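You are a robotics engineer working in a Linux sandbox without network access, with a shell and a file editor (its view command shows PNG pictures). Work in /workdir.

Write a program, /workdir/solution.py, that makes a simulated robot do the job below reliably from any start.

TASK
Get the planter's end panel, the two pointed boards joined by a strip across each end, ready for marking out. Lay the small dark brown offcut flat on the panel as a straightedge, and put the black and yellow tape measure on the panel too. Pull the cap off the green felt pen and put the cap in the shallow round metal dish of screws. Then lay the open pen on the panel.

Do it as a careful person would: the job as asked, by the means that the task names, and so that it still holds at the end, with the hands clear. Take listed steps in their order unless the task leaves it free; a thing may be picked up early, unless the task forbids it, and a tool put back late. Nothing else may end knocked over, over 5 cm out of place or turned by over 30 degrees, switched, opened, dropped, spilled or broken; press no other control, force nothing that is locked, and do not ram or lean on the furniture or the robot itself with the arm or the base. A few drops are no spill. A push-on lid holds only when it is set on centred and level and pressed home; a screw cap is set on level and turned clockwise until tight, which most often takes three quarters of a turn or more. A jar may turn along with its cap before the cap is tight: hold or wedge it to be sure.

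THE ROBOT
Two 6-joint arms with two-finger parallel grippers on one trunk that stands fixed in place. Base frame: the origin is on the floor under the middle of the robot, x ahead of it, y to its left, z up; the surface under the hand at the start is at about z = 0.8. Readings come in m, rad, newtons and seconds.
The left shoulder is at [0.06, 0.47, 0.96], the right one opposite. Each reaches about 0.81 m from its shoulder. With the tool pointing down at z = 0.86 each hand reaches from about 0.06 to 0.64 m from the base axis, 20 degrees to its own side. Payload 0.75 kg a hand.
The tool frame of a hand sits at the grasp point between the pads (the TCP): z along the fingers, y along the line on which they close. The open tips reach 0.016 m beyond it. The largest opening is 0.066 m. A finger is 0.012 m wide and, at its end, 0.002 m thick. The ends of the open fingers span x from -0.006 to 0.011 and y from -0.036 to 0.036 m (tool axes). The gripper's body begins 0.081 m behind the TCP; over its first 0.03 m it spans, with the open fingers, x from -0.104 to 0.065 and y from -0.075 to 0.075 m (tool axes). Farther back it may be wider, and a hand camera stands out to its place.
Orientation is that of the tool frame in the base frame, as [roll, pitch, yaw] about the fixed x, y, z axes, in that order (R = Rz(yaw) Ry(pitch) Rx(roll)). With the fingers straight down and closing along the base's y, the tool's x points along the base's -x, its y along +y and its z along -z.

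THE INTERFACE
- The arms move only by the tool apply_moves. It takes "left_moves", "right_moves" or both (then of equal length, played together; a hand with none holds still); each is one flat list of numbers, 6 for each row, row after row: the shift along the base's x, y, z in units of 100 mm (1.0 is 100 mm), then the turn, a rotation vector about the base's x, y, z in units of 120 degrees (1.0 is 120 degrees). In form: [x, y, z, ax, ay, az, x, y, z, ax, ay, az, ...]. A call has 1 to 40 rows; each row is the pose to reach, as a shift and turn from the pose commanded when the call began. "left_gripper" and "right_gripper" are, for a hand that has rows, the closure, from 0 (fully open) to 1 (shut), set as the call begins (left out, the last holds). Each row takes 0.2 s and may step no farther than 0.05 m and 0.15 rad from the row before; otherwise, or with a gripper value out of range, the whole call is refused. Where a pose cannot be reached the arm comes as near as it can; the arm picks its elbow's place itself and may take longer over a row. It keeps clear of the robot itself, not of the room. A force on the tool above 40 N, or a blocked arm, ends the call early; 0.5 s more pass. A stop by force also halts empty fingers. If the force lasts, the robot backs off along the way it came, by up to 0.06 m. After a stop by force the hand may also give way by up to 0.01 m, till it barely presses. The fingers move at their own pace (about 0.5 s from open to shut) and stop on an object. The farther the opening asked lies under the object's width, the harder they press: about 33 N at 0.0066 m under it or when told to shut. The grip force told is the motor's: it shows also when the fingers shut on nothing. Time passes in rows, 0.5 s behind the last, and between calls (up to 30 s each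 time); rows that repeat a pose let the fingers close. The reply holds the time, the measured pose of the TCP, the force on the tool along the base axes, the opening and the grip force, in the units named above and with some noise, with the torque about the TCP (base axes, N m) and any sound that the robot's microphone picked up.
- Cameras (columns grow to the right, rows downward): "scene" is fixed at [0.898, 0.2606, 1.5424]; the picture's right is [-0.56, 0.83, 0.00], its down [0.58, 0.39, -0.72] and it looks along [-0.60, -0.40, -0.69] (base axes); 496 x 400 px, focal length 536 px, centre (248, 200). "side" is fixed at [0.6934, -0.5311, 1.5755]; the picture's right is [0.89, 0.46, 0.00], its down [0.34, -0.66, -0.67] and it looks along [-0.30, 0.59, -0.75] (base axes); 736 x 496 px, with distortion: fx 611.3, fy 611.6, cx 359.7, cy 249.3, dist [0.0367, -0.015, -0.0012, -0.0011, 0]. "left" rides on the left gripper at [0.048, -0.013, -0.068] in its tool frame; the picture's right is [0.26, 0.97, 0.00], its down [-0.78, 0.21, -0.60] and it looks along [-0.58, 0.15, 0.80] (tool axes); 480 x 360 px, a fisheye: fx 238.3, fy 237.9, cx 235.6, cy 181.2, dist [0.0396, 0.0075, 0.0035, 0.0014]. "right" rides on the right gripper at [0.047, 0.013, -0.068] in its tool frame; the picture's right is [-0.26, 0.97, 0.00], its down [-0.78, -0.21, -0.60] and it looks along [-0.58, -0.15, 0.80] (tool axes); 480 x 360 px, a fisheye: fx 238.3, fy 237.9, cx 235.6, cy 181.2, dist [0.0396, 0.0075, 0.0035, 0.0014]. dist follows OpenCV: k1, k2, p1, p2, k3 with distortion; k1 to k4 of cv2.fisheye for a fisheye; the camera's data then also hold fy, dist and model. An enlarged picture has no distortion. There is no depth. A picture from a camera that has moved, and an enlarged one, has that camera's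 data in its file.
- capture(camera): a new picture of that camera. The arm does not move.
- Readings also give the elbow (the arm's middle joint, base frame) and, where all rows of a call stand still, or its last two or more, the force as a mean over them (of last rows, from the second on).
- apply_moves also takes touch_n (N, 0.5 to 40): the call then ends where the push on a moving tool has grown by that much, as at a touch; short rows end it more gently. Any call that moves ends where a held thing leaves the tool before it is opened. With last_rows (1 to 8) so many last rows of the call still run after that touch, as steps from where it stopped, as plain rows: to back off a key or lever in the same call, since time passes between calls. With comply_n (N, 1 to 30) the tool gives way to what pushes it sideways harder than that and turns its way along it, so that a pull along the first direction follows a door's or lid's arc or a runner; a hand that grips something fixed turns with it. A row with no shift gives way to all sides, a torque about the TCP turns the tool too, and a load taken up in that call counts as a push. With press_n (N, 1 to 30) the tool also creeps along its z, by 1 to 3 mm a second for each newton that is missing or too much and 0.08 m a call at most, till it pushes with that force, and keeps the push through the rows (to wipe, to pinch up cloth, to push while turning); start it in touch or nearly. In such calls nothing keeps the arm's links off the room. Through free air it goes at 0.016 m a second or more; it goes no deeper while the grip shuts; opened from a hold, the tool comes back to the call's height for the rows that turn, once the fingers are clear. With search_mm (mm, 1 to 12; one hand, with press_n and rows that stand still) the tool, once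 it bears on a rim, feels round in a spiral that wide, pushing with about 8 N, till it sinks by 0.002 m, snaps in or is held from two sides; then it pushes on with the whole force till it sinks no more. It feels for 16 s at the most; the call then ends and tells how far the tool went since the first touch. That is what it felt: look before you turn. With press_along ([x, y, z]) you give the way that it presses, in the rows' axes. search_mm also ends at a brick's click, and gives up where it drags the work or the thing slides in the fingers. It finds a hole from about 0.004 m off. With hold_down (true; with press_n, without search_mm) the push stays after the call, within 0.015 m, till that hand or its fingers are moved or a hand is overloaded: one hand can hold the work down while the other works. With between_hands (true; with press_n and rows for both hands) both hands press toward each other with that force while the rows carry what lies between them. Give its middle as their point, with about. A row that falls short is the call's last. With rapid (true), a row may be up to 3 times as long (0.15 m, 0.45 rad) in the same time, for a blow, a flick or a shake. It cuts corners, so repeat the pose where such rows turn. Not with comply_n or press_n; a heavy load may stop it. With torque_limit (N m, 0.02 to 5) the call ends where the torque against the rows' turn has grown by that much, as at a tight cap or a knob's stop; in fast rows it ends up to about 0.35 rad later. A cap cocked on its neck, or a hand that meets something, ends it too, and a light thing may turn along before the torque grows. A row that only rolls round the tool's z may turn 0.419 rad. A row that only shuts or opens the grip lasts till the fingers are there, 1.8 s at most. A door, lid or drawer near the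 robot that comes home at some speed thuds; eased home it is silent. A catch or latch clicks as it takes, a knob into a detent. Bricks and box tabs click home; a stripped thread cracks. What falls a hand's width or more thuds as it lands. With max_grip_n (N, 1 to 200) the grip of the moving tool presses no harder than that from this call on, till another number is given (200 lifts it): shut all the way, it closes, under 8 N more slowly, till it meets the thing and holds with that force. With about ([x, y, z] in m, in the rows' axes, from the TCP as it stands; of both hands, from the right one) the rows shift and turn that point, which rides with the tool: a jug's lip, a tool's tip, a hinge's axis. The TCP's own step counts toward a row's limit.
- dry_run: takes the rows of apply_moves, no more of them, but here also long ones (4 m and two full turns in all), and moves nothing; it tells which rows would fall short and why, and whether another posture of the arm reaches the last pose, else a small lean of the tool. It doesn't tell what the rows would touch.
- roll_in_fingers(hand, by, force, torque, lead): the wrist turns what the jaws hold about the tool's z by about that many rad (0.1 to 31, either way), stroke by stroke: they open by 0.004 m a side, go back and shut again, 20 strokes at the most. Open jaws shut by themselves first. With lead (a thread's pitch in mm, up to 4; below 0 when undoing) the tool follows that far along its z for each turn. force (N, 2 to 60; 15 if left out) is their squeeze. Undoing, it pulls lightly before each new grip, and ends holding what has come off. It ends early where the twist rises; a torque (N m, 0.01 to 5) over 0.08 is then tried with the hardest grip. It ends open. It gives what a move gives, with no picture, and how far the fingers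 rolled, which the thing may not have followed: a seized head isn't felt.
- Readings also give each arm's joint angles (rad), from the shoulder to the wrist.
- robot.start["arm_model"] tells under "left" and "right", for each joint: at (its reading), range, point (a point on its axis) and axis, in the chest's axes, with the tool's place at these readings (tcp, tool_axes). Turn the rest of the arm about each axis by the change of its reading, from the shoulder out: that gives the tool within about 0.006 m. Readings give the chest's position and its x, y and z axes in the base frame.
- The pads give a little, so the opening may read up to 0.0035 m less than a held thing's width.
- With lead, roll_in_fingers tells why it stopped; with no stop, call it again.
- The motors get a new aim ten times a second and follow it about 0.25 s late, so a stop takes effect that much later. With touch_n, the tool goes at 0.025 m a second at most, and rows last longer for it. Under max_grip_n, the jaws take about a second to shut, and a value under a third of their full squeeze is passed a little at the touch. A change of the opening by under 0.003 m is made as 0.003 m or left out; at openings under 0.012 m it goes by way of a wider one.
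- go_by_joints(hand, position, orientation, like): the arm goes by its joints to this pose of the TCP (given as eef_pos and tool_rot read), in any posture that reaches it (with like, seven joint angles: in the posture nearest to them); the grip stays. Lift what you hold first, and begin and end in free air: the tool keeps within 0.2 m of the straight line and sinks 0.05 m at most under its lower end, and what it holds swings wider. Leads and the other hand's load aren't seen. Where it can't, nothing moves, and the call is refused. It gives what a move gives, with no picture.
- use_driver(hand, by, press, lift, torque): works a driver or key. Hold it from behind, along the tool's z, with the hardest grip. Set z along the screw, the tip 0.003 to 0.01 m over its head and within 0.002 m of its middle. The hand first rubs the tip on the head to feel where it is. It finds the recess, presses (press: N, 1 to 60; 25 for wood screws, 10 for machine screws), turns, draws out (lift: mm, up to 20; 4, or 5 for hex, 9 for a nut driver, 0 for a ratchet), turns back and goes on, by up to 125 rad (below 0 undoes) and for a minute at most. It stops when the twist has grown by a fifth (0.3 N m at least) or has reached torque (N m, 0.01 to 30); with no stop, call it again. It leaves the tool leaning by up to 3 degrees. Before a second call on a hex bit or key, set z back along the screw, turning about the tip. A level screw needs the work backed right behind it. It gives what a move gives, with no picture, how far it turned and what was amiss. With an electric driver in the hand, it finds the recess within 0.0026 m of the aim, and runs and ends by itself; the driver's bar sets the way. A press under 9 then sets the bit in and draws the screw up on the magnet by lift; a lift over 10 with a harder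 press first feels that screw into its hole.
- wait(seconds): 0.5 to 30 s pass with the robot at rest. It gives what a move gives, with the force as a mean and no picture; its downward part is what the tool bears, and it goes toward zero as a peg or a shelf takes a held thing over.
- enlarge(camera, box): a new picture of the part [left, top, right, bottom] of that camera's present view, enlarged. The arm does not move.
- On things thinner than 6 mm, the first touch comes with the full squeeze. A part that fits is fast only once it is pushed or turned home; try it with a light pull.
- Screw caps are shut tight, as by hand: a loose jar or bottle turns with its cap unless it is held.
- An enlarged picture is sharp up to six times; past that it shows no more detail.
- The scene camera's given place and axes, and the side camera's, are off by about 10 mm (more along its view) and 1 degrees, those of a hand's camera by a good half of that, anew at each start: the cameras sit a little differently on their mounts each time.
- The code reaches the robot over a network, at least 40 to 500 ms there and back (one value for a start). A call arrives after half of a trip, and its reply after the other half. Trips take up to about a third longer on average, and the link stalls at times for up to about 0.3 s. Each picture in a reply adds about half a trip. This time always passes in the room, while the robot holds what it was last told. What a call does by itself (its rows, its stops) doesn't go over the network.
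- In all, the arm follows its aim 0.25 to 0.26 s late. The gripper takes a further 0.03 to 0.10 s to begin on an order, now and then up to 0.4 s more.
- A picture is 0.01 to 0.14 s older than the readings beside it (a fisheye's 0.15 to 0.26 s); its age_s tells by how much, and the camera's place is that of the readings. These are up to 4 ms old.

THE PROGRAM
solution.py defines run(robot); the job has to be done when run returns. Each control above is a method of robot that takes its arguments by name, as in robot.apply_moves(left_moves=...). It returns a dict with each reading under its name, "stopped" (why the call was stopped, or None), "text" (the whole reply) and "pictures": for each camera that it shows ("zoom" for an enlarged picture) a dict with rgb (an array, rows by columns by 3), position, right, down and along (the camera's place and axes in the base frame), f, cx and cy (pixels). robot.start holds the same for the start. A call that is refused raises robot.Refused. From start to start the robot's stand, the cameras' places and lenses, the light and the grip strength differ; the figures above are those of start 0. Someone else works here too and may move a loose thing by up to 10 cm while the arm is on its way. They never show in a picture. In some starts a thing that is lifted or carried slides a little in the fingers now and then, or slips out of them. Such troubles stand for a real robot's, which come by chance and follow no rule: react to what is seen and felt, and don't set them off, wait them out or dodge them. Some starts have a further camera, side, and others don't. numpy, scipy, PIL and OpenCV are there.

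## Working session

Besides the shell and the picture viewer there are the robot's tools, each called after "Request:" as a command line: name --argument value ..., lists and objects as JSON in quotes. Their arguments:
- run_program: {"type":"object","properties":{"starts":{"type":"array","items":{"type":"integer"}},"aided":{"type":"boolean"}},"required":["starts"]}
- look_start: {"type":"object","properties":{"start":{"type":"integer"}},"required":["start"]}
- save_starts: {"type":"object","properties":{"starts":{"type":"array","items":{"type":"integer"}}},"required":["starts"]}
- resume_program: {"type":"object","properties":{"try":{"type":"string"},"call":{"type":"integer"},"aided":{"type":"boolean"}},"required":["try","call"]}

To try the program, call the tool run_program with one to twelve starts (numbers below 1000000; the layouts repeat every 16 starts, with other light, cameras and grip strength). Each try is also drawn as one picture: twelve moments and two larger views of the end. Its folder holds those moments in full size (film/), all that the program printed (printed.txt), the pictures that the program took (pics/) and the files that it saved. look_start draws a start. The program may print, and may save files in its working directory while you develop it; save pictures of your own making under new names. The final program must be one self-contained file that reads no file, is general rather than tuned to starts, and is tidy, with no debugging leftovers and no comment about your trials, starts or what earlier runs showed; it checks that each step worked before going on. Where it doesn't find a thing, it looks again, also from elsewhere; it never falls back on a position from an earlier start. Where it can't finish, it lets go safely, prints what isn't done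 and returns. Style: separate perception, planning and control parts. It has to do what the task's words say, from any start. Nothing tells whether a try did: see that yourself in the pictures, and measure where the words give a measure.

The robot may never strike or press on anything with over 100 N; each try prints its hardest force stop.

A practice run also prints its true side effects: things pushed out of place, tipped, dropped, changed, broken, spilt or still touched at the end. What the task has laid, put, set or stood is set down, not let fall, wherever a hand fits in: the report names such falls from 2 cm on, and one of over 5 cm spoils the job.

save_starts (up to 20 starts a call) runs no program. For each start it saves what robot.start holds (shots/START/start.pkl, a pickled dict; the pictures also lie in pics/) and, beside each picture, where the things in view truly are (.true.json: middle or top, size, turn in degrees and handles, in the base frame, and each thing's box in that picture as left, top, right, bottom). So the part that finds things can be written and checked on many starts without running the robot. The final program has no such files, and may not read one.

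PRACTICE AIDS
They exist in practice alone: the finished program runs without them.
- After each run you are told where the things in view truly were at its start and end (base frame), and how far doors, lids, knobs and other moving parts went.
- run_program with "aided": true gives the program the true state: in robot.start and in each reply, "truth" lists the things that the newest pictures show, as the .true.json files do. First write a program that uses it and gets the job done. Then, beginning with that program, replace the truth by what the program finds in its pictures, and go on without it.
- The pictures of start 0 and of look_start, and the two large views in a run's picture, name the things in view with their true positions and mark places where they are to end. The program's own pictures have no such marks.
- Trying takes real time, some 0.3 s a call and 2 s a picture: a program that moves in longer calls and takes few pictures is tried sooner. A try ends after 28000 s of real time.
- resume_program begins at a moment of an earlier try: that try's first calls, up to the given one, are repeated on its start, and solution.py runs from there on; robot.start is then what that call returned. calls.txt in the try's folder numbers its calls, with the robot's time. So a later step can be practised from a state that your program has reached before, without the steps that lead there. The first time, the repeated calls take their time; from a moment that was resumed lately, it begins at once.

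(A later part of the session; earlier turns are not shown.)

View /tmp/a.png

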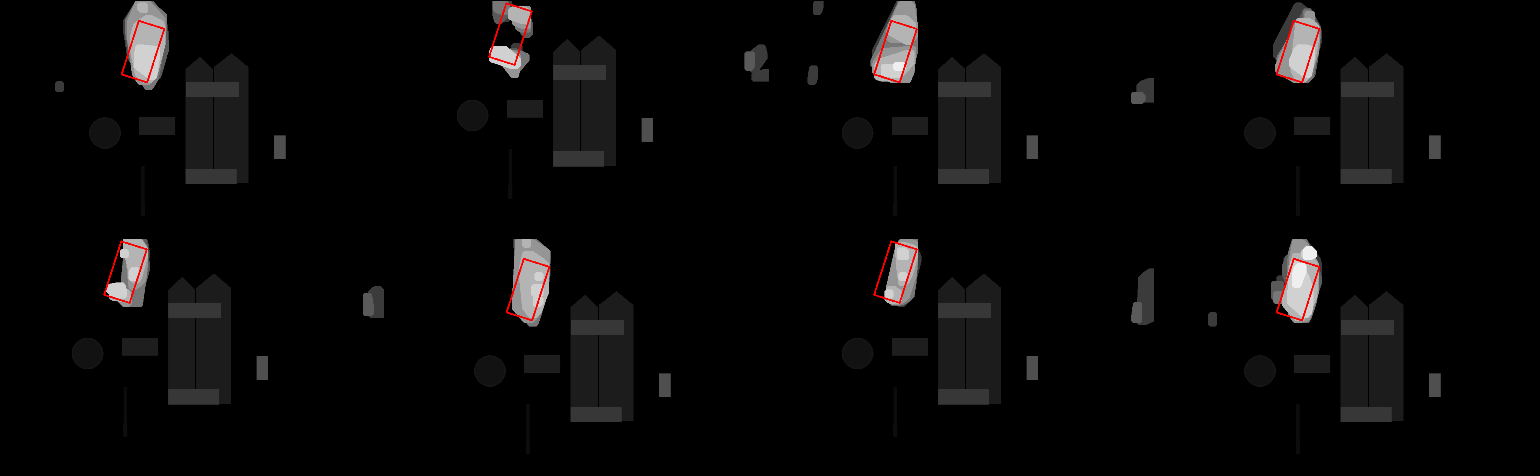

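Request:
run_program --starts '[2,8,10,11,12,14]'

```text
start 2: the program ran to its end; ended at 618 s after 347 calls; force stops 0; side effects: none; picture: runs/010_start2/film.png
truly, at the start (base frame, m): dark offcut middle [0.5, 0.15, 0.81], turned -90.0 degrees; planter end panel middle [0.52, -0.02, 0.819], turned 0.0 degrees; tape measure middle [0.44, -0.2, 0.827], turned 0.0 degrees; felt pen middle [0.32, 0.192, 0.804], turned -91.0 degrees; tape lock middle [0.478, -0.2, 0.833], slid to -0.0 (shut 0.0, open 0.008); tape hook middle [0.45, -0.2, 0.806], slid to -0.0 (shut 0.0, open 0.056); pen cap middle [0.261, 0.192, 0.805], turned -91.0 degrees
truly, at the end (base frame, m): dark offcut middle [0.433, -0.024, 0.829], turned 0.0 degrees; planter end panel middle [0.52, -0.02, 0.819], turned 0.0 degrees; tape measure middle [0.528, -0.083, 0.845], turned 1.0 degrees; felt pen middle [0.453, 0.03, 0.823], turned 89.0 degrees; pen cap middle [0.48, 0.325, 0.809], turned -89.0 degrees; wood screw middle [0.467, 0.301, 0.807], turned 168.0 degrees; wood screw middle [0.455, 0.299, 0.807], turned -12.0 degrees; wood screw middle [0.486, 0.301, 0.807], turned 168.0 degrees; wood screw middle [0.474, 0.299, 0.807], turned -12.0 degrees; screw dish middle [0.48, 0.3, 0.808], turned -90.0 degrees; wood screw middle [0.505, 0.301, 0.807], turned 168.0 degrees; wood screw middle [0.493, 0.299, 0.807], turned -12.0 degrees; wood chip middle [0.619, 0.417, 0.801], turned 25.0 degrees; short batten middle [0.663, -0.553, 0.827], turned 0.0 degrees; pointed picket middle [0.619, -0.716, 0.809], turned -90.0 degrees
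truly, parts that move: tape lock slides from 0 (shut) to 8 (open) mm: -0 at the start, -0 to -0 on the way, -0 at the end; tape hook slides from 0 (shut) to 56 (open) mm: -0 at the start, -0 to -0 on the way, -0 at the end; brown screw box left flap turns from 0 (shut) to 110 (open) degrees: 6 at the start, 6 to 6 on the way, 6 at the end; brown screw box lid turns from 0 (shut) to 170 (open) degrees: 177.2 at the start, 177.2 to 177.2 on the way, 177.2 at the end; brown screw box lock tab turns from -89 (shut) to 110 (open) degrees: 22 at the start, 22 to 22 on the way, 22 at the end; brown screw box right flap turns from 0 (shut) to 110 (open) degrees: 14 at the start, 14 to 14 on the way, 14 at the end
[347] Done: the panel is ready for marking out
347 calls

start 8: the program ran to its end; ended at 541 s after 284 calls; force stops 0; side effects: none; picture: runs/010_start8/film.png
truly, at the start (base frame, m): dark offcut middle [0.5, 0.15, 0.81], turned -90.0 degrees; planter end panel middle [0.52, -0.02, 0.819], turned 0.0 degrees; tape measure middle [0.44, -0.2, 0.827], turned 0.0 degrees; felt pen middle [0.32, 0.192, 0.804], turned -91.0 degrees; tape lock middle [0.478, -0.2, 0.833], slid to -0.0 (shut 0.0, open 0.008); tape hook middle [0.45, -0.2, 0.806], slid to -0.0 (shut 0.0, open 0.056); pen cap middle [0.261, 0.192, 0.805], turned -91.0 degrees; wood screw middle [0.455, 0.299, 0.807], turned -12.0 degrees; wood screw middle [0.474, 0.299, 0.807], turned -12.0 degrees; wood screw middle [0.467, 0.301, 0.807], turned 168.0 degrees; screw dish middle [0.48, 0.3, 0.808], turned -90.0 degrees; wood screw middle [0.493, 0.299, 0.807], turned -12.0 degrees; wood screw middle [0.486, 0.301, 0.807], turned 168.0 degrees; wood screw middle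 [0.505, 0.301, 0.807], turned 168.0 degrees; brown screw box left flap middle [0.648, 0.214, 0.91], turned to 6.0 degrees (shut 0.0, open 110.0)
truly, at the end (base frame, m): dark offcut middle [0.451, 0.036, 0.829], turned 1.0 degrees; planter end panel middle [0.52, -0.018, 0.819], turned 0.0 degrees; tape measure middle [0.528, -0.082, 0.845], turned 1.0 degrees; felt pen middle [0.464, -0.023, 0.822], turned 90.0 degrees; pen cap middle [0.48, 0.325, 0.809], turned -91.0 degrees; wood screw middle [0.467, 0.301, 0.807], turned 168.0 degrees; wood screw middle [0.455, 0.299, 0.807], turned -12.0 degrees; wood screw middle [0.486, 0.301, 0.807], turned 168.0 degrees; wood screw middle [0.474, 0.299, 0.807], turned -12.0 degrees; screw dish middle [0.48, 0.3, 0.808], turned -90.0 degrees; wood screw middle [0.505, 0.301, 0.807], turned 168.0 degrees; wood screw middle [0.493, 0.299, 0.807], turned -12.0 degrees; wood chip middle [0.619, 0.417, 0.801], turned 25.0 degrees; short batten middle [0.663, -0.553, 0.827], turned 0.0 degrees; pointed picket middle [0.619, -0.716, 0.809], turned -90.0 degrees
truly, parts that move: tape lock slides from 0 (shut) to 8 (open) mm: -0 at the start, -0 to -0 on the way, -0 at the end; tape hook slides from 0 (shut) to 56 (open) mm: -0 at the start, -0 to -0 on the way, -0 at the end; brown screw box left flap turns from 0 (shut) to 110 (open) degrees: 6 at the start, 6 to 6 on the way, 6 at the end; brown screw box lid turns from 0 (shut) to 170 (open) degrees: 177.2 at the start, 177.2 to 177.2 on the way, 177.2 at the end; brown screw box lock tab turns from -89 (shut) to 110 (open) degrees: 22 at the start, 22 to 22 on the way, 22 at the end; brown screw box right flap turns from 0 (shut) to 110 (open) degrees: 14 at the start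, 14 to 14 on the way, 14 at the end
[65] the left hand was stopped: stopped in row 15 (left hand): the held thing left the tool; the commanded pose is now the me
[284] Done: the panel is ready for marking out
284 calls

start 10: the program ran to its end; ended at 493 s after 302 calls; force stops 0; side effects: none; picture: runs/010_start10/film.png
truly, at the start (base frame, m): dark offcut middle [0.55, 0.15, 0.81], turned -90.0 degrees; planter end panel middle [0.57, -0.02, 0.819], turned 0.0 degrees; tape measure middle [0.49, -0.2, 0.827], turned 0.0 degrees; felt pen middle [0.37, 0.192, 0.804], turned -91.0 degrees; tape hook middle [0.5, -0.2, 0.806], slid to -0.0 (shut 0.0, open 0.056); tape lock middle [0.528, -0.2, 0.833], slid to -0.0 (shut 0.0, open 0.008); pen cap middle [0.311, 0.192, 0.805], turned -91.0 degrees
truly, at the end (base frame, m): dark offcut middle [0.501, 0.031, 0.829], turned 0.0 degrees; planter end panel middle [0.57, -0.02, 0.819], turned 0.0 degrees; tape measure middle [0.578, -0.084, 0.845], turned 1.0 degrees; felt pen middle [0.516, -0.041, 0.822], turned -90.0 degrees; wood screw middle [0.517, 0.301, 0.807], turned 168.0 degrees; wood screw middle [0.505, 0.299, 0.807], turned -12.0 degrees; wood screw middle [0.524, 0.319, 0.807], turned -8.0 degrees; wood screw middle [0.536, 0.301, 0.807], turned 168.0 degrees; screw dish middle [0.53, 0.3, 0.808], turned -90.0 degrees; wood screw middle [0.543, 0.299, 0.807], turned -12.0 degrees; wood screw middle [0.555, 0.301, 0.807], turned 168.0 degrees; pen cap middle [0.533, 0.274, 0.809], turned -89.0 degrees
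truly, parts that move: tape hook slides from 0 (shut) to 56 (open) mm: -0 at the start, -0 to -0 on the way, -0 at the end; tape lock slides from 0 (shut) to 8 (open) mm: -0 at the start, -0 to -0 on the way, -0 at the end; brown screw box left flap turns from 0 (shut) to 110 (open) degrees: 6 at the start, 6 to 6 on the way, 6 at the end; brown screw box lock tab turns from -89 (shut) to 110 (open) degrees: 22 at the start, 22 to 22 on the way, 22 at the end; brown screw box lid turns from 0 (shut) to 170 (open) degrees: 177.2 at the start, 177.2 to 177.2 on the way, 177.2 at the end; brown screw box right flap turns from 0 (shut) to 110 (open) degrees: 14 at the start, 14 to 14 on the way, 14 at the end
[114] the right hand was stopped: stopped in row 5 (right hand): the held thing left the tool; the commanded pose is now the m
[302] Done: the panel is ready for marking out
302 calls

start 11: the program ran to its end; ended at 453 s after 246 calls; force stops 0; side effects: none; picture: runs/010_start11/film.png
truly, at the start (base frame, m): dark offcut middle [0.5, 0.15, 0.81], turned -90.0 degrees; planter end panel middle [0.52, -0.02, 0.819], turned 0.0 degrees; tape measure middle [0.44, -0.2, 0.827], turned 0.0 degrees; felt pen middle [0.32, 0.192, 0.804], turned -91.0 degrees; pen cap middle [0.261, 0.192, 0.805], turned -91.0 degrees; tape lock middle [0.478, -0.2, 0.833], slid to -0.0 (shut 0.0, open 0.008); tape hook middle [0.45, -0.2, 0.806], slid to -0.0 (shut 0.0, open 0.056); wood screw middle [0.455, 0.299, 0.807], turned -12.0 degrees; wood screw middle [0.474, 0.299, 0.807], turned -12.0 degrees; wood screw middle [0.467, 0.301, 0.807], turned 168.0 degrees; screw dish middle [0.48, 0.3, 0.808], turned -90.0 degrees; wood screw middle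 [0.493, 0.299, 0.807], turned -12.0 degrees; wood screw middle [0.486, 0.301, 0.807], turned 168.0 degrees; wood screw middle [0.505, 0.301, 0.807], turned 168.0 degrees; brown screw box left flap middle [0.648, 0.214, 0.91], turned to 6.0 degrees (shut 0.0, open 110.0); wood chip middle [0.628, -0.172, 0.801], turned -30.0 degrees
truly, at the end (base frame, m): dark offcut middle [0.453, 0.033, 0.829], turned 0.0 degrees; planter end panel middle [0.52, -0.02, 0.819], turned 0.0 degrees; tape measure middle [0.527, -0.082, 0.845], turned 1.0 degrees; felt pen middle [0.464, -0.025, 0.822], turned 91.0 degrees; pen cap middle [0.476, 0.325, 0.809], turned -84.0 degrees; wood screw middle [0.467, 0.3, 0.807], turned 167.0 degrees; wood screw middle [0.455, 0.299, 0.807], turned -12.0 degrees; wood screw middle [0.486, 0.301, 0.807], turned 168.0 degrees; wood screw middle [0.474, 0.299, 0.807], turned -12.0 degrees; screw dish middle [0.48, 0.3, 0.808], turned -90.0 degrees; wood screw middle [0.505, 0.301, 0.807], turned 168.0 degrees; wood screw middle [0.493, 0.299, 0.807], turned -12.0 degrees; wood chip middle [0.619, 0.417, 0.801], turned 25.0 degrees; short batten middle [0.663, -0.553, 0.827], turned 0.0 degrees; pointed picket middle [0.619, -0.716, 0.809], turned -90.0 degrees
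truly, parts that move: tape lock slides from 0 (shut) to 8 (open) mm: -0 at the start, -0 to -0 on the way, -0 at the end; tape hook slides from 0 (shut) to 56 (open) mm: -0 at the start, -0 to -0 on the way, -0 at the end; brown screw box left flap turns from 0 (shut) to 110 (open) degrees: 6 at the start, 6 to 6 on the way, 6 at the end; brown screw box lid turns from 0 (shut) to 170 (open) degrees: 177.2 at the start, 177.2 to 177.2 on the way, 177.2 at the end; brown screw box lock tab turns from -89 (shut) to 110 (open) degrees: 22 at the start, 22 to 22 on the way, 22 at the end; brown screw box right flap turns from 0 (shut) to 110 (open) degrees: 14 at the start, 14 to 14 on the way, 14 at the end
[246] Done: the panel is ready for marking out
246 calls

start 12: the program ran to its end; ended at 475 s after 249 calls; force stops 0; side effects: none; picture: runs/010_start12/film.png
truly, at the start (base frame, m): dark offcut middle [0.5, 0.1, 0.81], turned -90.0 degrees; planter end panel middle [0.52, -0.07, 0.819], turned 0.0 degrees; tape measure middle [0.44, -0.25, 0.827], turned 0.0 degrees; felt pen middle [0.32, 0.142, 0.804], turned -91.0 degrees; tape lock middle [0.478, -0.25, 0.833], slid to -0.0 (shut 0.0, open 0.008); tape hook middle [0.45, -0.25, 0.806], slid to -0.0 (shut 0.0, open 0.056); pen cap middle [0.261, 0.142, 0.805], turned -91.0 degrees; wood screw middle [0.455, 0.249, 0.807], turned -12.0 degrees; wood screw middle [0.474, 0.249, 0.807], turned -12.0 degrees; wood screw middle [0.467, 0.251, 0.807], turned 168.0 degrees; screw dish middle [0.48, 0.25, 0.808], turned -90.0 degrees; wood screw middle [0.493, 0.249, 0.807], turned -12.0 degrees; wood screw middle [0.486, 0.251, 0.807], turned 168.0 degrees; wood screw middle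 [0.505, 0.251, 0.807], turned 168.0 degrees; brown screw box left flap middle [0.648, 0.164, 0.91], turned to 6.0 degrees (shut 0.0, open 110.0)
truly, at the end (base frame, m): dark offcut middle [0.452, -0.018, 0.829], turned 0.0 degrees; planter end panel middle [0.52, -0.07, 0.819], turned 0.0 degrees; tape measure middle [0.527, -0.134, 0.845], turned 0.0 degrees; felt pen middle [0.464, -0.075, 0.822], turned 91.0 degrees; pen cap middle [0.478, 0.272, 0.809], turned -90.0 degrees; wood screw middle [0.467, 0.251, 0.807], turned 168.0 degrees; wood screw middle [0.455, 0.249, 0.807], turned -12.0 degrees; wood screw middle [0.486, 0.251, 0.807], turned 168.0 degrees; started screw middle [0.62, -0.603, 0.845], turned -90.0 degrees; wood screw middle [0.474, 0.249, 0.807], turned -12.0 degrees; screw dish middle [0.48, 0.25, 0.808], turned -90.0 degrees; wood screw middle [0.505, 0.251, 0.807], turned 168.0 degrees; wood screw middle [0.493, 0.249, 0.807], turned -12.0 degrees; wood chip middle [0.619, 0.367, 0.801], turned 25.0 degrees; short batten middle [0.663, -0.603, 0.827], turned 0.0 degrees
truly, parts that move: tape lock slides from 0 (shut) to 8 (open) mm: -0 at the start, -0 to -0 on the way, -0 at the end; tape hook slides from 0 (shut) to 56 (open) mm: -0 at the start, -0 to -0 on the way, -0 at the end; brown screw box left flap turns from 0 (shut) to 110 (open) degrees: 6 at the start, 6 to 6 on the way, 6 at the end; brown screw box lid turns from 0 (shut) to 170 (open) degrees: 177.2 at the start, 177.2 to 177.2 on the way, 177.2 at the end; brown screw box lock tab turns from -89 (shut) to 110 (open) degrees: 22 at the start, 22 to 22 on the way, 22 at the end; brown screw box right flap turns from 0 (shut) to 110 (open) degrees: 14 at the start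, 14 to 14 on the way, 14 at the end
[249] Done: the panel is ready for marking out
249 calls

start 14: the program ran to its end; ended at 431 s after 245 calls; force stops 0; side effects: none; picture: runs/010_start14/film.png
truly, at the start (base frame, m): dark offcut middle [0.5, 0.15, 0.81], turned -90.0 degrees; planter end panel middle [0.52, -0.02, 0.819], turned 0.0 degrees; tape measure middle [0.44, -0.2, 0.827], turned 0.0 degrees; felt pen middle [0.32, 0.192, 0.804], turned -91.0 degrees; pen cap middle [0.261, 0.192, 0.805], turned -91.0 degrees; wood screw middle [0.455, 0.299, 0.807], turned -12.0 degrees; wood screw middle [0.474, 0.299, 0.807], turned -12.0 degrees; wood screw middle [0.467, 0.301, 0.807], turned 168.0 degrees; screw dish middle [0.48, 0.3, 0.808], turned -90.0 degrees; wood screw middle [0.493, 0.299, 0.807], turned -12.0 degrees; wood screw middle [0.486, 0.301, 0.807], turned 168.0 degrees; wood screw middle [0.505, 0.301, 0.807], turned 168.0 degrees; tape lock middle [0.478, -0.2, 0.833], slid to -0.0 (shut 0.0, open 0.008); brown screw box left flap middle [0.648, 0.214, 0.91], turned to 6.0 degrees (shut 0.0, open 110.0); tape hook middle [0.45, -0.2, 0.806], slid to -0.0 (shut 0.0, open 0.056); brown screw box lock tab middle [0.703, 0.163, 0.912], turned to 22.0 degrees (shut -89.0, open 110.0)
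truly, at the end (base frame, m): dark offcut middle [0.452, 0.032, 0.829], turned 0.0 degrees; planter end panel middle [0.52, -0.02, 0.819], turned 0.0 degrees; tape measure middle [0.528, -0.082, 0.845], turned 0.0 degrees; felt pen middle [0.462, -0.026, 0.822], turned 91.0 degrees; pen cap middle [0.479, 0.324, 0.809], turned -90.0 degrees; wood screw middle [0.467, 0.301, 0.807], turned 168.0 degrees; wood screw middle [0.455, 0.299, 0.807], turned -12.0 degrees; wood screw middle [0.486, 0.301, 0.807], turned 168.0 degrees; wood screw middle [0.474, 0.299, 0.807], turned -12.0 degrees; screw dish middle [0.48, 0.3, 0.808], turned -90.0 degrees; wood screw middle [0.505, 0.301, 0.807], turned 168.0 degrees; wood screw middle [0.493, 0.299, 0.807], turned -12.0 degrees; wood chip middle [0.619, 0.417, 0.801], turned 25.0 degrees; short batten middle [0.663, -0.553, 0.827], turned 0.0 degrees
truly, parts that move: tape lock slides from 0 (shut) to 8 (open) mm: -0 at the start, -0 to -0 on the way, -0 at the end; brown screw box left flap turns from 0 (shut) to 110 (open) degrees: 6 at the start, 6 to 6 on the way, 6 at the end; tape hook slides from 0 (shut) to 56 (open) mm: -0 at the start, -0 to -0 on the way, -0 at the end; brown screw box lock tab turns from -89 (shut) to 110 (open) degrees: 22 at the start, 22 to 22 on the way, 22 at the end; brown screw box lid turns from 0 (shut) to 170 (open) degrees: 177.2 at the start, 177.2 to 177.2 on the way, 177.2 at the end; brown screw box right flap turns from 0 (shut) to 110 (open) degrees: 14 at the start, 14 to 14 on the way, 14 at the end
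[245] Done: the panel is ready for marking out
245 calls
```

```bash
cd /workdir/runs && grep -v "\] move" 010_start2/log.txt | cut -c1-175
```

```text
[5] grip left [ 299.  501. 1048.] yaw -0 lean 0  n=1 F=[4.2, 0.6, -3.2] w=0.0661 t=8.0
[26] grip right [ 302. -498. 1048.] yaw -0 lean 1  n=1 F=[-1.4, 0.9, 0.0] w=0.0661 t=50.8
polish 0.43 mm ties 74 {'left': 47, 'right': 48, 'scene': 13, 'side': 13}
  [46] #0 find panel 14 -> PANEL [519.2 -18.8 800. ] yaw -0.1 pitch -0 c=0.64 s=0.64/5.0 3.3s
  [46] #1 find dish 14 -> DISH [480.9 301.2 800. ] yaw 0.0 pitch -0 c=0.50 s=0.50/5.6 1.0s
  [46] #2 find_screws  14 -> 907  0.0s
  [46] #3 find offcut 14 -> OFFCUT [500.8 151.1 810.5] yaw 89.8 pitch -0 c=0.68 s=0.70/4.8 2.4s
  [46] #4 find tape 14 -> TAPE_STANDING [ 441.2 -198.9  827. ] yaw -0.0 pitch -0 c=0.72 s=0.72/5.6 6.0s
  [46] #5 find pen 14 -> PEN [314.3 193.6 805.2] yaw -0.8 pitch -0 c=0.86 s=0.88/4.4 3.2s
  [46] #6 find_clutter  14 -> 15  0.4s
  [53] #7 confirm PANEL 3 -> PANEL [520.  -19.3 800. ] yaw -0.0 pitch -0 c=0.64 d=1.1 s=0.63/1.9 0.2s
  [53] #8 confirm DISH 3 -> DISH [482.8 301.  800. ] yaw 0.0 pitch -0 c=0.50 d=1.9 s=0.60/0.9 0.0s
  [53] #9 confirm OFFCUT 3 -> OFFCUT [501.2 151.1 810.5] yaw 89.8 pitch 0 c=0.68 d=0.4 s=0.87/2.4 0.1s
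  [53] #11 confirm PEN 3 -> PEN [315.5 192.9 805.2] yaw -0.8 pitch -0 c=0.86 d=1.4 s=0.94/1.0 0.0s
[54] grip left [501. 150. 866.] yaw -91 lean 25  n=1 F=[2.1, -0.1, 4.8] w=0.0661 t=127.2
[59] lower left [502. 150. 821.] yaw -90 lean 25 miss [ 1.1 -0.6  0.5] 0.4deg n=5 F=[4.6, -1.5, 5.5] w=0.0661 t=133.0
[60] grip left [502. 151. 820.] yaw -90 lean 25  n=1 F=[-0.7, 1.4, 6.3] w=0.049 t=135.0
  [69] #12 confirm_held OFFCUT 3 -> OFFCUT [ 5.7 -0.  13.4] yaw -0.2 pitch -24 c=0.00 d=5.9 s=0.60/1.6 0.5s
  [69] #13 confirm PANEL 3 -> PANEL [520.  -19.4 800. ] yaw 0.1 pitch -0 c=0.64 d=1.4 s=0.62/1.6 0.2s
  [69] #14 confirm DISH 3 -> DISH [481.9 300.1 800. ] yaw 0.0 pitch -0 c=0.50 d=1.4 s=0.56/1.8 0.0s
  [69] #15 confirm TAPE_STANDING 3 -> TAPE_STANDING [ 441.9 -199.   827. ] yaw -0.8 pitch -0 c=0.72 d=1.1 s=0.56/1.7 0.0s
  [69] #16 confirm PEN 3 -> PEN [314.8 193.6 805.2] yaw -0.8 pitch -0 c=0.86 d=0.4 s=0.90/1.0 0.0s
  [74] #17 confirm_held OFFCUT 3 -> OFFCUT [ 5.3  0.1 13.4] yaw -0.2 pitch -24 c=0.00 d=0.6 s=0.63/1.6 0.5s
  [74] #18 confirm PANEL 3 -> PANEL [520.  -19.3 800. ] yaw 0.1 pitch -0 c=0.64 d=0.2 s=0.62/1.6 0.2s
  [74] #19 confirm DISH 3 -> DISH [481.9 300.1 800. ] yaw 0.0 pitch -0 c=0.50 d=1.4 s=0.57/1.8 0.0s
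  [74] #20 confirm TAPE_STANDING 3 -> TAPE_STANDING [ 441.9 -199.   827. ] yaw -0.8 pitch -0 c=0.72 d=1.0 s=0.58/1.7 0.0s
  [74] #21 confirm PEN 3 -> PEN [314.9 193.7 805.2] yaw -0.8 pitch -0 c=0.86 d=0.7 s=0.90/1.0 0.0s
[81] lower left [451.  34. 842.] yaw 0 lean 25 miss [ 0.6 -0.1 -1.6] 0.4deg n=7 F=[1.3, -3.7, 8.7] w=0.049 t=160.7
[82] grip left [450.  35. 840.] yaw 0 lean 24  n=1 F=[0.8, -0.4, 3.7] w=0.0588 t=162.0
[88] grip left [456.  92. 920.] yaw -83 lean 10  n=1 F=[16.9, -14.9, -1.3] w=0.0658 t=174.2
  [95] #22 find offcut 4 -> OFFCUT [451.5  35.  829.5] yaw 0.4 pitch -0 c=0.79 s=0.85/3.8 0.9s
  [95] #23 confirm PANEL 4 -> PANEL [519.9 -19.2 800. ] yaw -0.1 pitch -0 c=0.64 d=1.0 s=0.63/3.1 0.1s
  [95] #24 confirm DISH 4 -> DISH [482.  299.8 800. ] yaw 0.0 pitch -0 c=0.50 d=1.7 s=0.56/2.3 0.1s
  [95] #25 confirm TAPE_STANDING 4 -> TAPE_STANDING [ 441.7 -198.9  827. ] yaw -0.8 pitch -0 c=0.72 d=0.9 s=0.53/2.0 0.0s
  [95] #26 confirm PEN 4 -> PEN [315.  193.6 805.2] yaw -0.8 pitch -0 c=0.86 d=0.7 s=0.90/1.3 0.0s
  [95] #27 confirm OFFCUT 4 -> OFFCUT [451.5  35.  829.5] yaw 0.4 pitch -0 c=0.79 d=0.0 s=0.79/3.8 0.0s
  [103] #28 confirm PANEL 3 -> PANEL [520.2 -19.5 800. ] yaw 0.1 pitch -0 c=0.64 d=0.3 s=0.68/1.6 0.2s
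  [103] #30 confirm TAPE_STANDING 3 -> TAPE_STANDING [ 440.4 -198.8  827. ] yaw -1.0 pitch -0 c=0.72 d=1.3 s=0.62/2.7 0.0s
  [103] #32 confirm OFFCUT 3 -> None s=0.32/2.0 0.0s
  [103] #33 find offcut 3 -> OFFCUT [452.5  34.5 829.5] yaw 0.3 pitch 0 c=0.31 s=0.32/2.0 0.7s
  [113] #34 find offcut 4 -> OFFCUT [451.6  34.8 829.5] yaw 0.3 pitch 0 c=0.78 s=0.83/3.8 1.0s
[117] grip right [ 443. -196.  883.] yaw -0 lean 31  n=1 F=[2.2, 2.4, 5.9] w=0.056 t=227.8
[122] lower right [ 441. -199.  836.] yaw -1 lean 30 miss [ 0.8 -0.7 -0. ] 0.2deg n=5 F=[4.2, 2.8, 5.5] w=0.056 t=233.6
[123] grip right [ 441. -200.  835.] yaw -1 lean 30  n=1 F=[-4.9, -6.1, 3.1] w=0.0333 t=234.9
  [132] #35 confirm_held TAPE_STANDING 3 -> TAPE_STANDING [4.2 0.2 6.2] yaw -179.4 pitch 29 c=0.00 d=1.5 s=0.80/1.6 0.3s
  [132] #36 confirm PANEL 3 -> PANEL [519.7 -19.2 800. ] yaw -0.0 pitch -0 c=0.64 d=0.7 s=0.63/1.7 0.2s
  [132] #38 confirm PEN 3 -> PEN [314.9 193.8 805.2] yaw -0.8 pitch -0 c=0.86 d=0.6 s=0.91/1.0 0.0s
  [132] #39 confirm OFFCUT 3 -> None s=0.25/1.2 0.0s
  [132] #40 find offcut 3 -> None s=0.34/1.2 0.6s
  [142] #41 find offcut 4 -> OFFCUT [451.5  34.8 829.5] yaw 0.3 pitch -0 c=0.79 s=0.85/3.8 1.0s
[151] lower right [529. -82. 854.] yaw 0 lean 30 miss [ 1.1  1.  -0.7] 0.3deg n=6 F=[0.5, 2.3, 10.6] w=0.0333 t=281.6
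[152] grip right [529. -82. 854.] yaw 0 lean 30  n=1 F=[-3.1, -3.9, -0.5] w=0.0434 t=283.7
[157] grip right [ 475. -101.  919.] yaw 5 lean 10  n=1 F=[11.7, 10.7, -2.0] w=0.0661 t=291.3
  [164] #42 find tape 4 -> TAPE_STANDING [529.1 -82.5 846. ] yaw 0.8 pitch 0 c=0.74 s=0.75/2.8 1.4s
  [164] #43 confirm PANEL 4 -> PANEL [519.5 -19.1 800. ] yaw -0.1 pitch -0 c=0.64 d=0.7 s=0.52/2.4 0.1s
  [164] #45 confirm PEN 4 -> PEN [314.6 193.8 805.2] yaw -1.0 pitch -0 c=0.86 d=0.6 s=0.92/0.7 0.0s
  [164] #46 confirm OFFCUT 4 -> None s=0.22/1.7 0.0s
  [164] #47 find offcut 4 -> None s=0.30/1.7 0.5s
  [173] #48 find offcut 4 -> OFFCUT [451.6  34.5 829.5] yaw 0.3 pitch -0 c=0.82 s=0.85/3.8 0.9s
  [173] #49 confirm TAPE_STANDING 4 -> TAPE_STANDING [529.1 -82.5 846. ] yaw 0.8 pitch 0 c=0.74 d=0.0 s=0.74/2.8 0.0s
  [180] #50 confirm PANEL 3 -> PANEL [520.  -19.4 800. ] yaw -0.3 pitch -0 c=0.64 d=1.2 s=0.57/0.6 0.1s
  [180] #51 confirm DISH 3 -> DISH [481.3 299.9 800. ] yaw 0.0 pitch -0 c=0.50 d=1.3 s=0.53/1.4 0.0s
  [180] #52 confirm PEN 3 -> PEN [314.3 193.2 805.2] yaw -0.7 pitch -0 c=0.86 d=0.4 s=0.89/3.0 0.1s
  [180] #53 confirm OFFCUT 3 -> None s=0.01/1.4 0.0s
  [180] #54 find offcut 3 -> OFFCUT [429.4 -21.5 826. ] yaw -0.2 pitch -1 c=0.42 s=0.49/1.2 0.6s
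  [190] #55 find offcut 4 -> OFFCUT [433.4 -22.5 829.5] yaw -0.2 pitch -0 c=0.70 s=0.72/3.4 1.0s
  [197] #57 confirm PANEL 3 -> PANEL [520.1 -19.3 800. ] yaw -0.3 pitch -0 c=0.64 d=1.2 s=0.58/0.6 0.1s
  [197] #58 confirm DISH 3 -> DISH [481.4 299.9 800. ] yaw 0.0 pitch -0 c=0.50 d=1.4 s=0.53/1.4 0.0s
  [197] #59 confirm PEN 3 -> PEN [314.3 193.2 805.2] yaw -0.7 pitch -0 c=0.86 d=0.1 s=0.89/3.0 0.1s
  [197] #60 confirm OFFCUT 3 -> None s=0.40/1.2 0.0s
  [197] #61 find offcut 3 -> OFFCUT [434.7 -22.3 829.5] yaw -0.1 pitch 0 c=0.40 s=0.44/1.3 0.6s
  [208] #62 find offcut 4 -> OFFCUT [432.5 -22.  829.5] yaw -0.7 pitch -0 c=0.51 s=0.55/3.0 0.8s
[213] grip left [258. 193. 860.] yaw -1 lean 32  n=1 F=[0.4, -1.1, 5.4] w=0.0319 t=401.1
[219] lower left [258. 195. 811.] yaw -0 lean 32 miss [-0.6  1.  -5.6] 0.5deg n=6 F=[-2.6, 10.3, 5.0] w=0.0319 t=408.0
[220] grip left [258. 194. 811.] yaw -1 lean 31  n=1 F=[-3.6, 7.6, 2.7] w=0.0092 t=409.2
  [229] #64 confirm PANEL 2 -> PANEL [520.2 -19.5 800. ] yaw -0.3 pitch -0 c=0.64 d=1.6 s=0.61/1.5 0.1s
  [229] #65 confirm DISH 2 -> DISH [482.6 300.9 800. ] yaw 0.0 pitch -0 c=0.50 d=1.7 s=0.58/0.9 0.0s
  [229] #66 confirm OFFCUT 2 -> None s=0.25/2.0 0.0s
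  [229] #67 find offcut 2 -> None s=0.25/2.0 0.5s
  [238] #68 find offcut 4 -> OFFCUT [432.4 -22.  829.5] yaw -0.6 pitch -0 c=0.55 s=0.58/3.0 0.8s
  [238] #69 confirm TAPE_STANDING 2 -> TAPE_STANDING [529.3 -83.  846. ] yaw 1.2 pitch -0 c=0.74 d=0.9 s=0.63/1.6 0.0s
[240] grip right [ 298. -498. 1049.] yaw 0 lean 0  n=1 F=[-0.6, 1.3, -7.7] w=0.04 t=448.9
  [249] #70 confirm_held PEN 4 -> PEN [-42.4   0.6  37.4] yaw 180.0 pitch 31 c=0.00 d=4.5 s=0.91/2.6 0.5s
[252] grip right [428.  74. 851.] yaw 73 lean 35  n=1 F=[11.9, 14.2, -0.2] w=0.0076 t=466.9
  !call 253 None heard: pop
  [261] #71 confirm_held CAP 3 -> CAP [1.7 0.6 8.7] yaw 179.9 pitch 31 c=0.00 d=2.8 s=0.97/0.5 0.2s
  [261] #73 confirm DISH 3 -> DISH [481.3 301.1 800. ] yaw -0.0 pitch -0 c=0.50 d=0.4 s=0.56/2.2 0.1s
[268] lower left [478. 326. 828.] yaw 0 lean 31 miss [ 0.   0.7 -1.8] 0.3deg n=7 F=[-0.2, -0.5, 4.6] w=0.0092 t=491.4
[269] grip left [478. 326. 827.] yaw -0 lean 31  n=1 F=[0.4, -1.4, 3.0] w=0.0151 t=492.6
[274] grip left [472. 361. 928.] yaw -54 lean 0  n=1 F=[-9.2, 2.4, 0.3] w=0.0661 t=503.1
  [281] #76 find cap 4 -> CAP [482.  326.9 809.2] yaw 0.3 pitch -0 c=0.87 s=0.88/4.0 0.3s
  [281] #77 confirm PANEL 4 -> PANEL [520.4 -19.2 800. ] yaw -0.2 pitch -0 c=0.64 d=1.1 s=0.49/0.6 0.1s
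  [281] #78 confirm DISH 4 -> DISH [481.6 301.4 800. ] yaw -0.0 pitch -0 c=0.50 d=0.4 s=0.44/3.6 0.1s
  [281] #81 confirm CAP 4 -> CAP [482.  326.9 809.2] yaw 0.2 pitch -0 c=0.87 d=0.0 s=0.87/4.0 0.0s
  [289] #82 confirm_held BARREL 3 -> BARREL [-23.2   0.   27.8] yaw 0.4 pitch -36 c=0.00 d=3.1 s=0.95/1.2 0.3s
  [289] #83 confirm PANEL 3 -> PANEL [519.8 -19.1 800. ] yaw -0.3 pitch -0 c=0.64 d=1.0 s=0.56/1.8 0.2s
  [289] #84 confirm DISH 3 -> DISH [481.8 300.  800. ] yaw 0.0 pitch -0 c=0.50 d=1.3 s=0.50/1.7 0.0s
  [289] #85 confirm OFFCUT 3 -> OFFCUT [434.3 -22.6 829.5] yaw -0.1 pitch -0 c=0.55 d=2.4 s=0.68/2.6 0.0s
  [289] #86 confirm TAPE_STANDING 3 -> TAPE_STANDING [529.1 -83.  846. ] yaw 1.4 pitch -0 c=0.74 d=0.9 s=0.65/2.0 0.0s
  [289] #87 confirm CAP 3 -> CAP [481.4 327.5 809.2] yaw 1.6 pitch -0 c=0.87 d=1.3 s=0.86/1.3 0.0s
[299] lower right [420.  32. 836.] yaw -1 lean 36 miss [ 0.9 -0.9 -4.7] 0.4deg n=10 F=[-5.9, -15.5, 5.5] w=0.0076 t=534.8
[300] grip right [420.  32. 836.] yaw -1 lean 36  n=1 F=[-0.7, -0.2, -0.2] w=0.0174 t=536.9
  [314] #88 find open pen 4 -> BARREL [454.4  31.8 823.3] yaw 179.2 pitch 0 c=0.94 s=0.95/3.8 0.5s
  [314] #89 confirm PANEL 4 -> PANEL [519.9 -19.1 800. ] yaw -0.3 pitch -0 c=0.64 d=0.2 s=0.57/3.1 0.1s
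  [314] #90 confirm DISH 4 -> DISH [481.7 299.9 800. ] yaw 0.0 pitch -0 c=0.50 d=1.3 s=0.49/2.3 0.0s
  [314] #91 confirm OFFCUT 4 -> OFFCUT [433.3 -22.4 829.5] yaw -0.2 pitch -0 c=0.55 d=1.3 s=0.69/3.4 0.1s
  [314] #92 confirm TAPE_STANDING 4 -> TAPE_STANDING [529.3 -82.9 846. ] yaw 1.6 pitch -0 c=0.74 d=0.9 s=0.71/3.2 0.0s
  [314] #93 confirm CAP 4 -> CAP [481.7 327.5 809.2] yaw 0.4 pitch -0 c=0.87 d=0.7 s=0.87/2.4 0.0s
  [314] #94 confirm BARREL 4 -> BARREL [454.4  31.7 823.3] yaw 179.2 pitch 0 c=0.94 d=0.0 s=0.94/3.8 0.0s
  [322] #95 confirm PANEL 4 -> PANEL [520.5 -19.3 800. ] yaw -0.1 pitch -0 c=0.64 d=1.1 s=0.53/1.0 0.2s
  [322] #96 confirm DISH 4 -> DISH [481.3 301.2 800. ] yaw -0.0 pitch -0 c=0.50 d=0.1 s=0.43/3.9 0.1s
  [322] #97 confirm OFFCUT 4 -> None s=0.05/0.6 0.0s
  [322] #98 find offcut 4 -> None s=0.04/1.0 0.6s
[326] grip right [403. -42. 925.] yaw 15 lean 0  n=1 F=[-0.4, -0.3, -0.5] w=0.0661 t=585.2
  [333] #99 find offcut 4 -> OFFCUT [432.5 -22.2 829.5] yaw -0.6 pitch -0 c=0.58 s=0.62/3.1 0.8s
  [333] #101 confirm CAP 4 -> CAP [481.8 326.9 809.2] yaw 0.5 pitch -0 c=0.87 d=0.2 s=0.88/4.0 0.0s
  [333] #102 confirm BARREL 4 -> BARREL [454.9  31.6 823.3] yaw 179.2 pitch 0 c=0.94 d=0.5 s=0.95/2.0 0.0s
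  [338] #103 confirm PANEL 4 -> PANEL [520.1 -19.5 800. ] yaw -0.3 pitch -0 c=0.64 d=0.6 s=0.58/2.9 0.2s
  [338] #104 confirm DISH 4 -> DISH [482.2 299.9 800. ] yaw -0.0 pitch -0 c=0.50 d=1.5 s=0.44/3.4 0.1s
  [338] #105 confirm OFFCUT 4 -> None s=0.30/3.2 0.1s
  [338] #106 find offcut 4 -> OFFCUT [433.9 -22.7 829.5] yaw 0.0 pitch -0 c=0.30 s=0.31/3.2 0.7s
  [346] #107 find offcut 4 -> OFFCUT [432.5 -22.2 829.5] yaw -0.6 pitch -0 c=0.54 s=0.60/3.0 0.8s
  [346] #108 confirm TAPE_STANDING 4 -> TAPE_STANDING [529.2 -83.  846. ] yaw 1.1 pitch 0 c=0.74 d=0.7 s=0.64/2.0 0.0s
  [346] #109 confirm CAP 4 -> CAP [481.2 326.8 809.2] yaw -1.0 pitch -0 c=0.87 d=1.0 s=0.92/3.5 0.0s
  [346] #110 confirm BARREL 4 -> BARREL [454.7  31.6 823.3] yaw 179.2 pitch 0 c=0.94 d=0.3 s=0.95/4.0 0.0s
Done: the panel is ready for marking out
```

View /workdir/runs/010_start2/film.png

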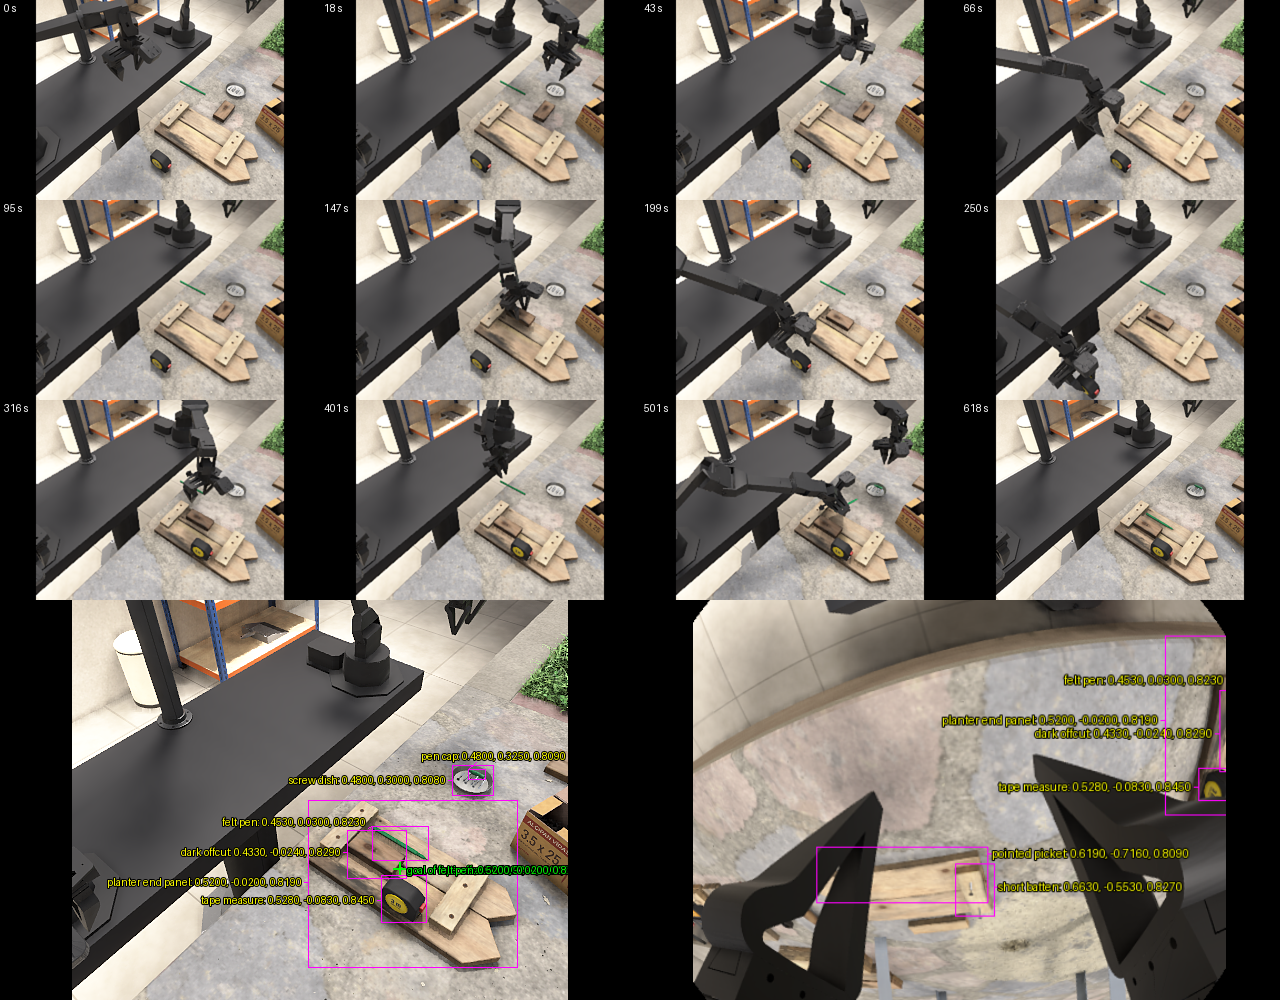

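```bash
cd /workdir; ls; wc -l src/*; cat build.sh; ls runs
```

```text
build.sh
dev
pics
runs
shots
show_truth.py
solution.py
src
start0
  178 src/10_geometry.py
  146 src/15_shapes.py
  266 src/20_views.py
   66 src/25_scene.py
  288 src/30_finding.py
  190 src/40_planning.py
  124 src/60_motion.py
  447 src/70_job.py
 1705 total
#!/bin/bash
cd /workdir
case $1 in
 aided) cat src/[0-9]*.py dev/aided.py dev/rec.py > solution.py;;
 dev) cat src/[0-9]*.py dev/rec.py > solution.py;;
 final) cat src/[0-9]*.py > solution.py;;
esac
python -c "import ast;ast.parse(open('solution.py').read())" && wc -l solution.py
002_start0
003_start0
004_start0
004_start1
004_start5
005_start13
006_start0
006_start13
007_start1
007_start2
008_start0
009_start1
009_start2
009_start3
009_start4
009_start6
009_start7
009_start8
009_start9
010_start10
010_start11
010_start12
010_start14
010_start2
010_start8
```

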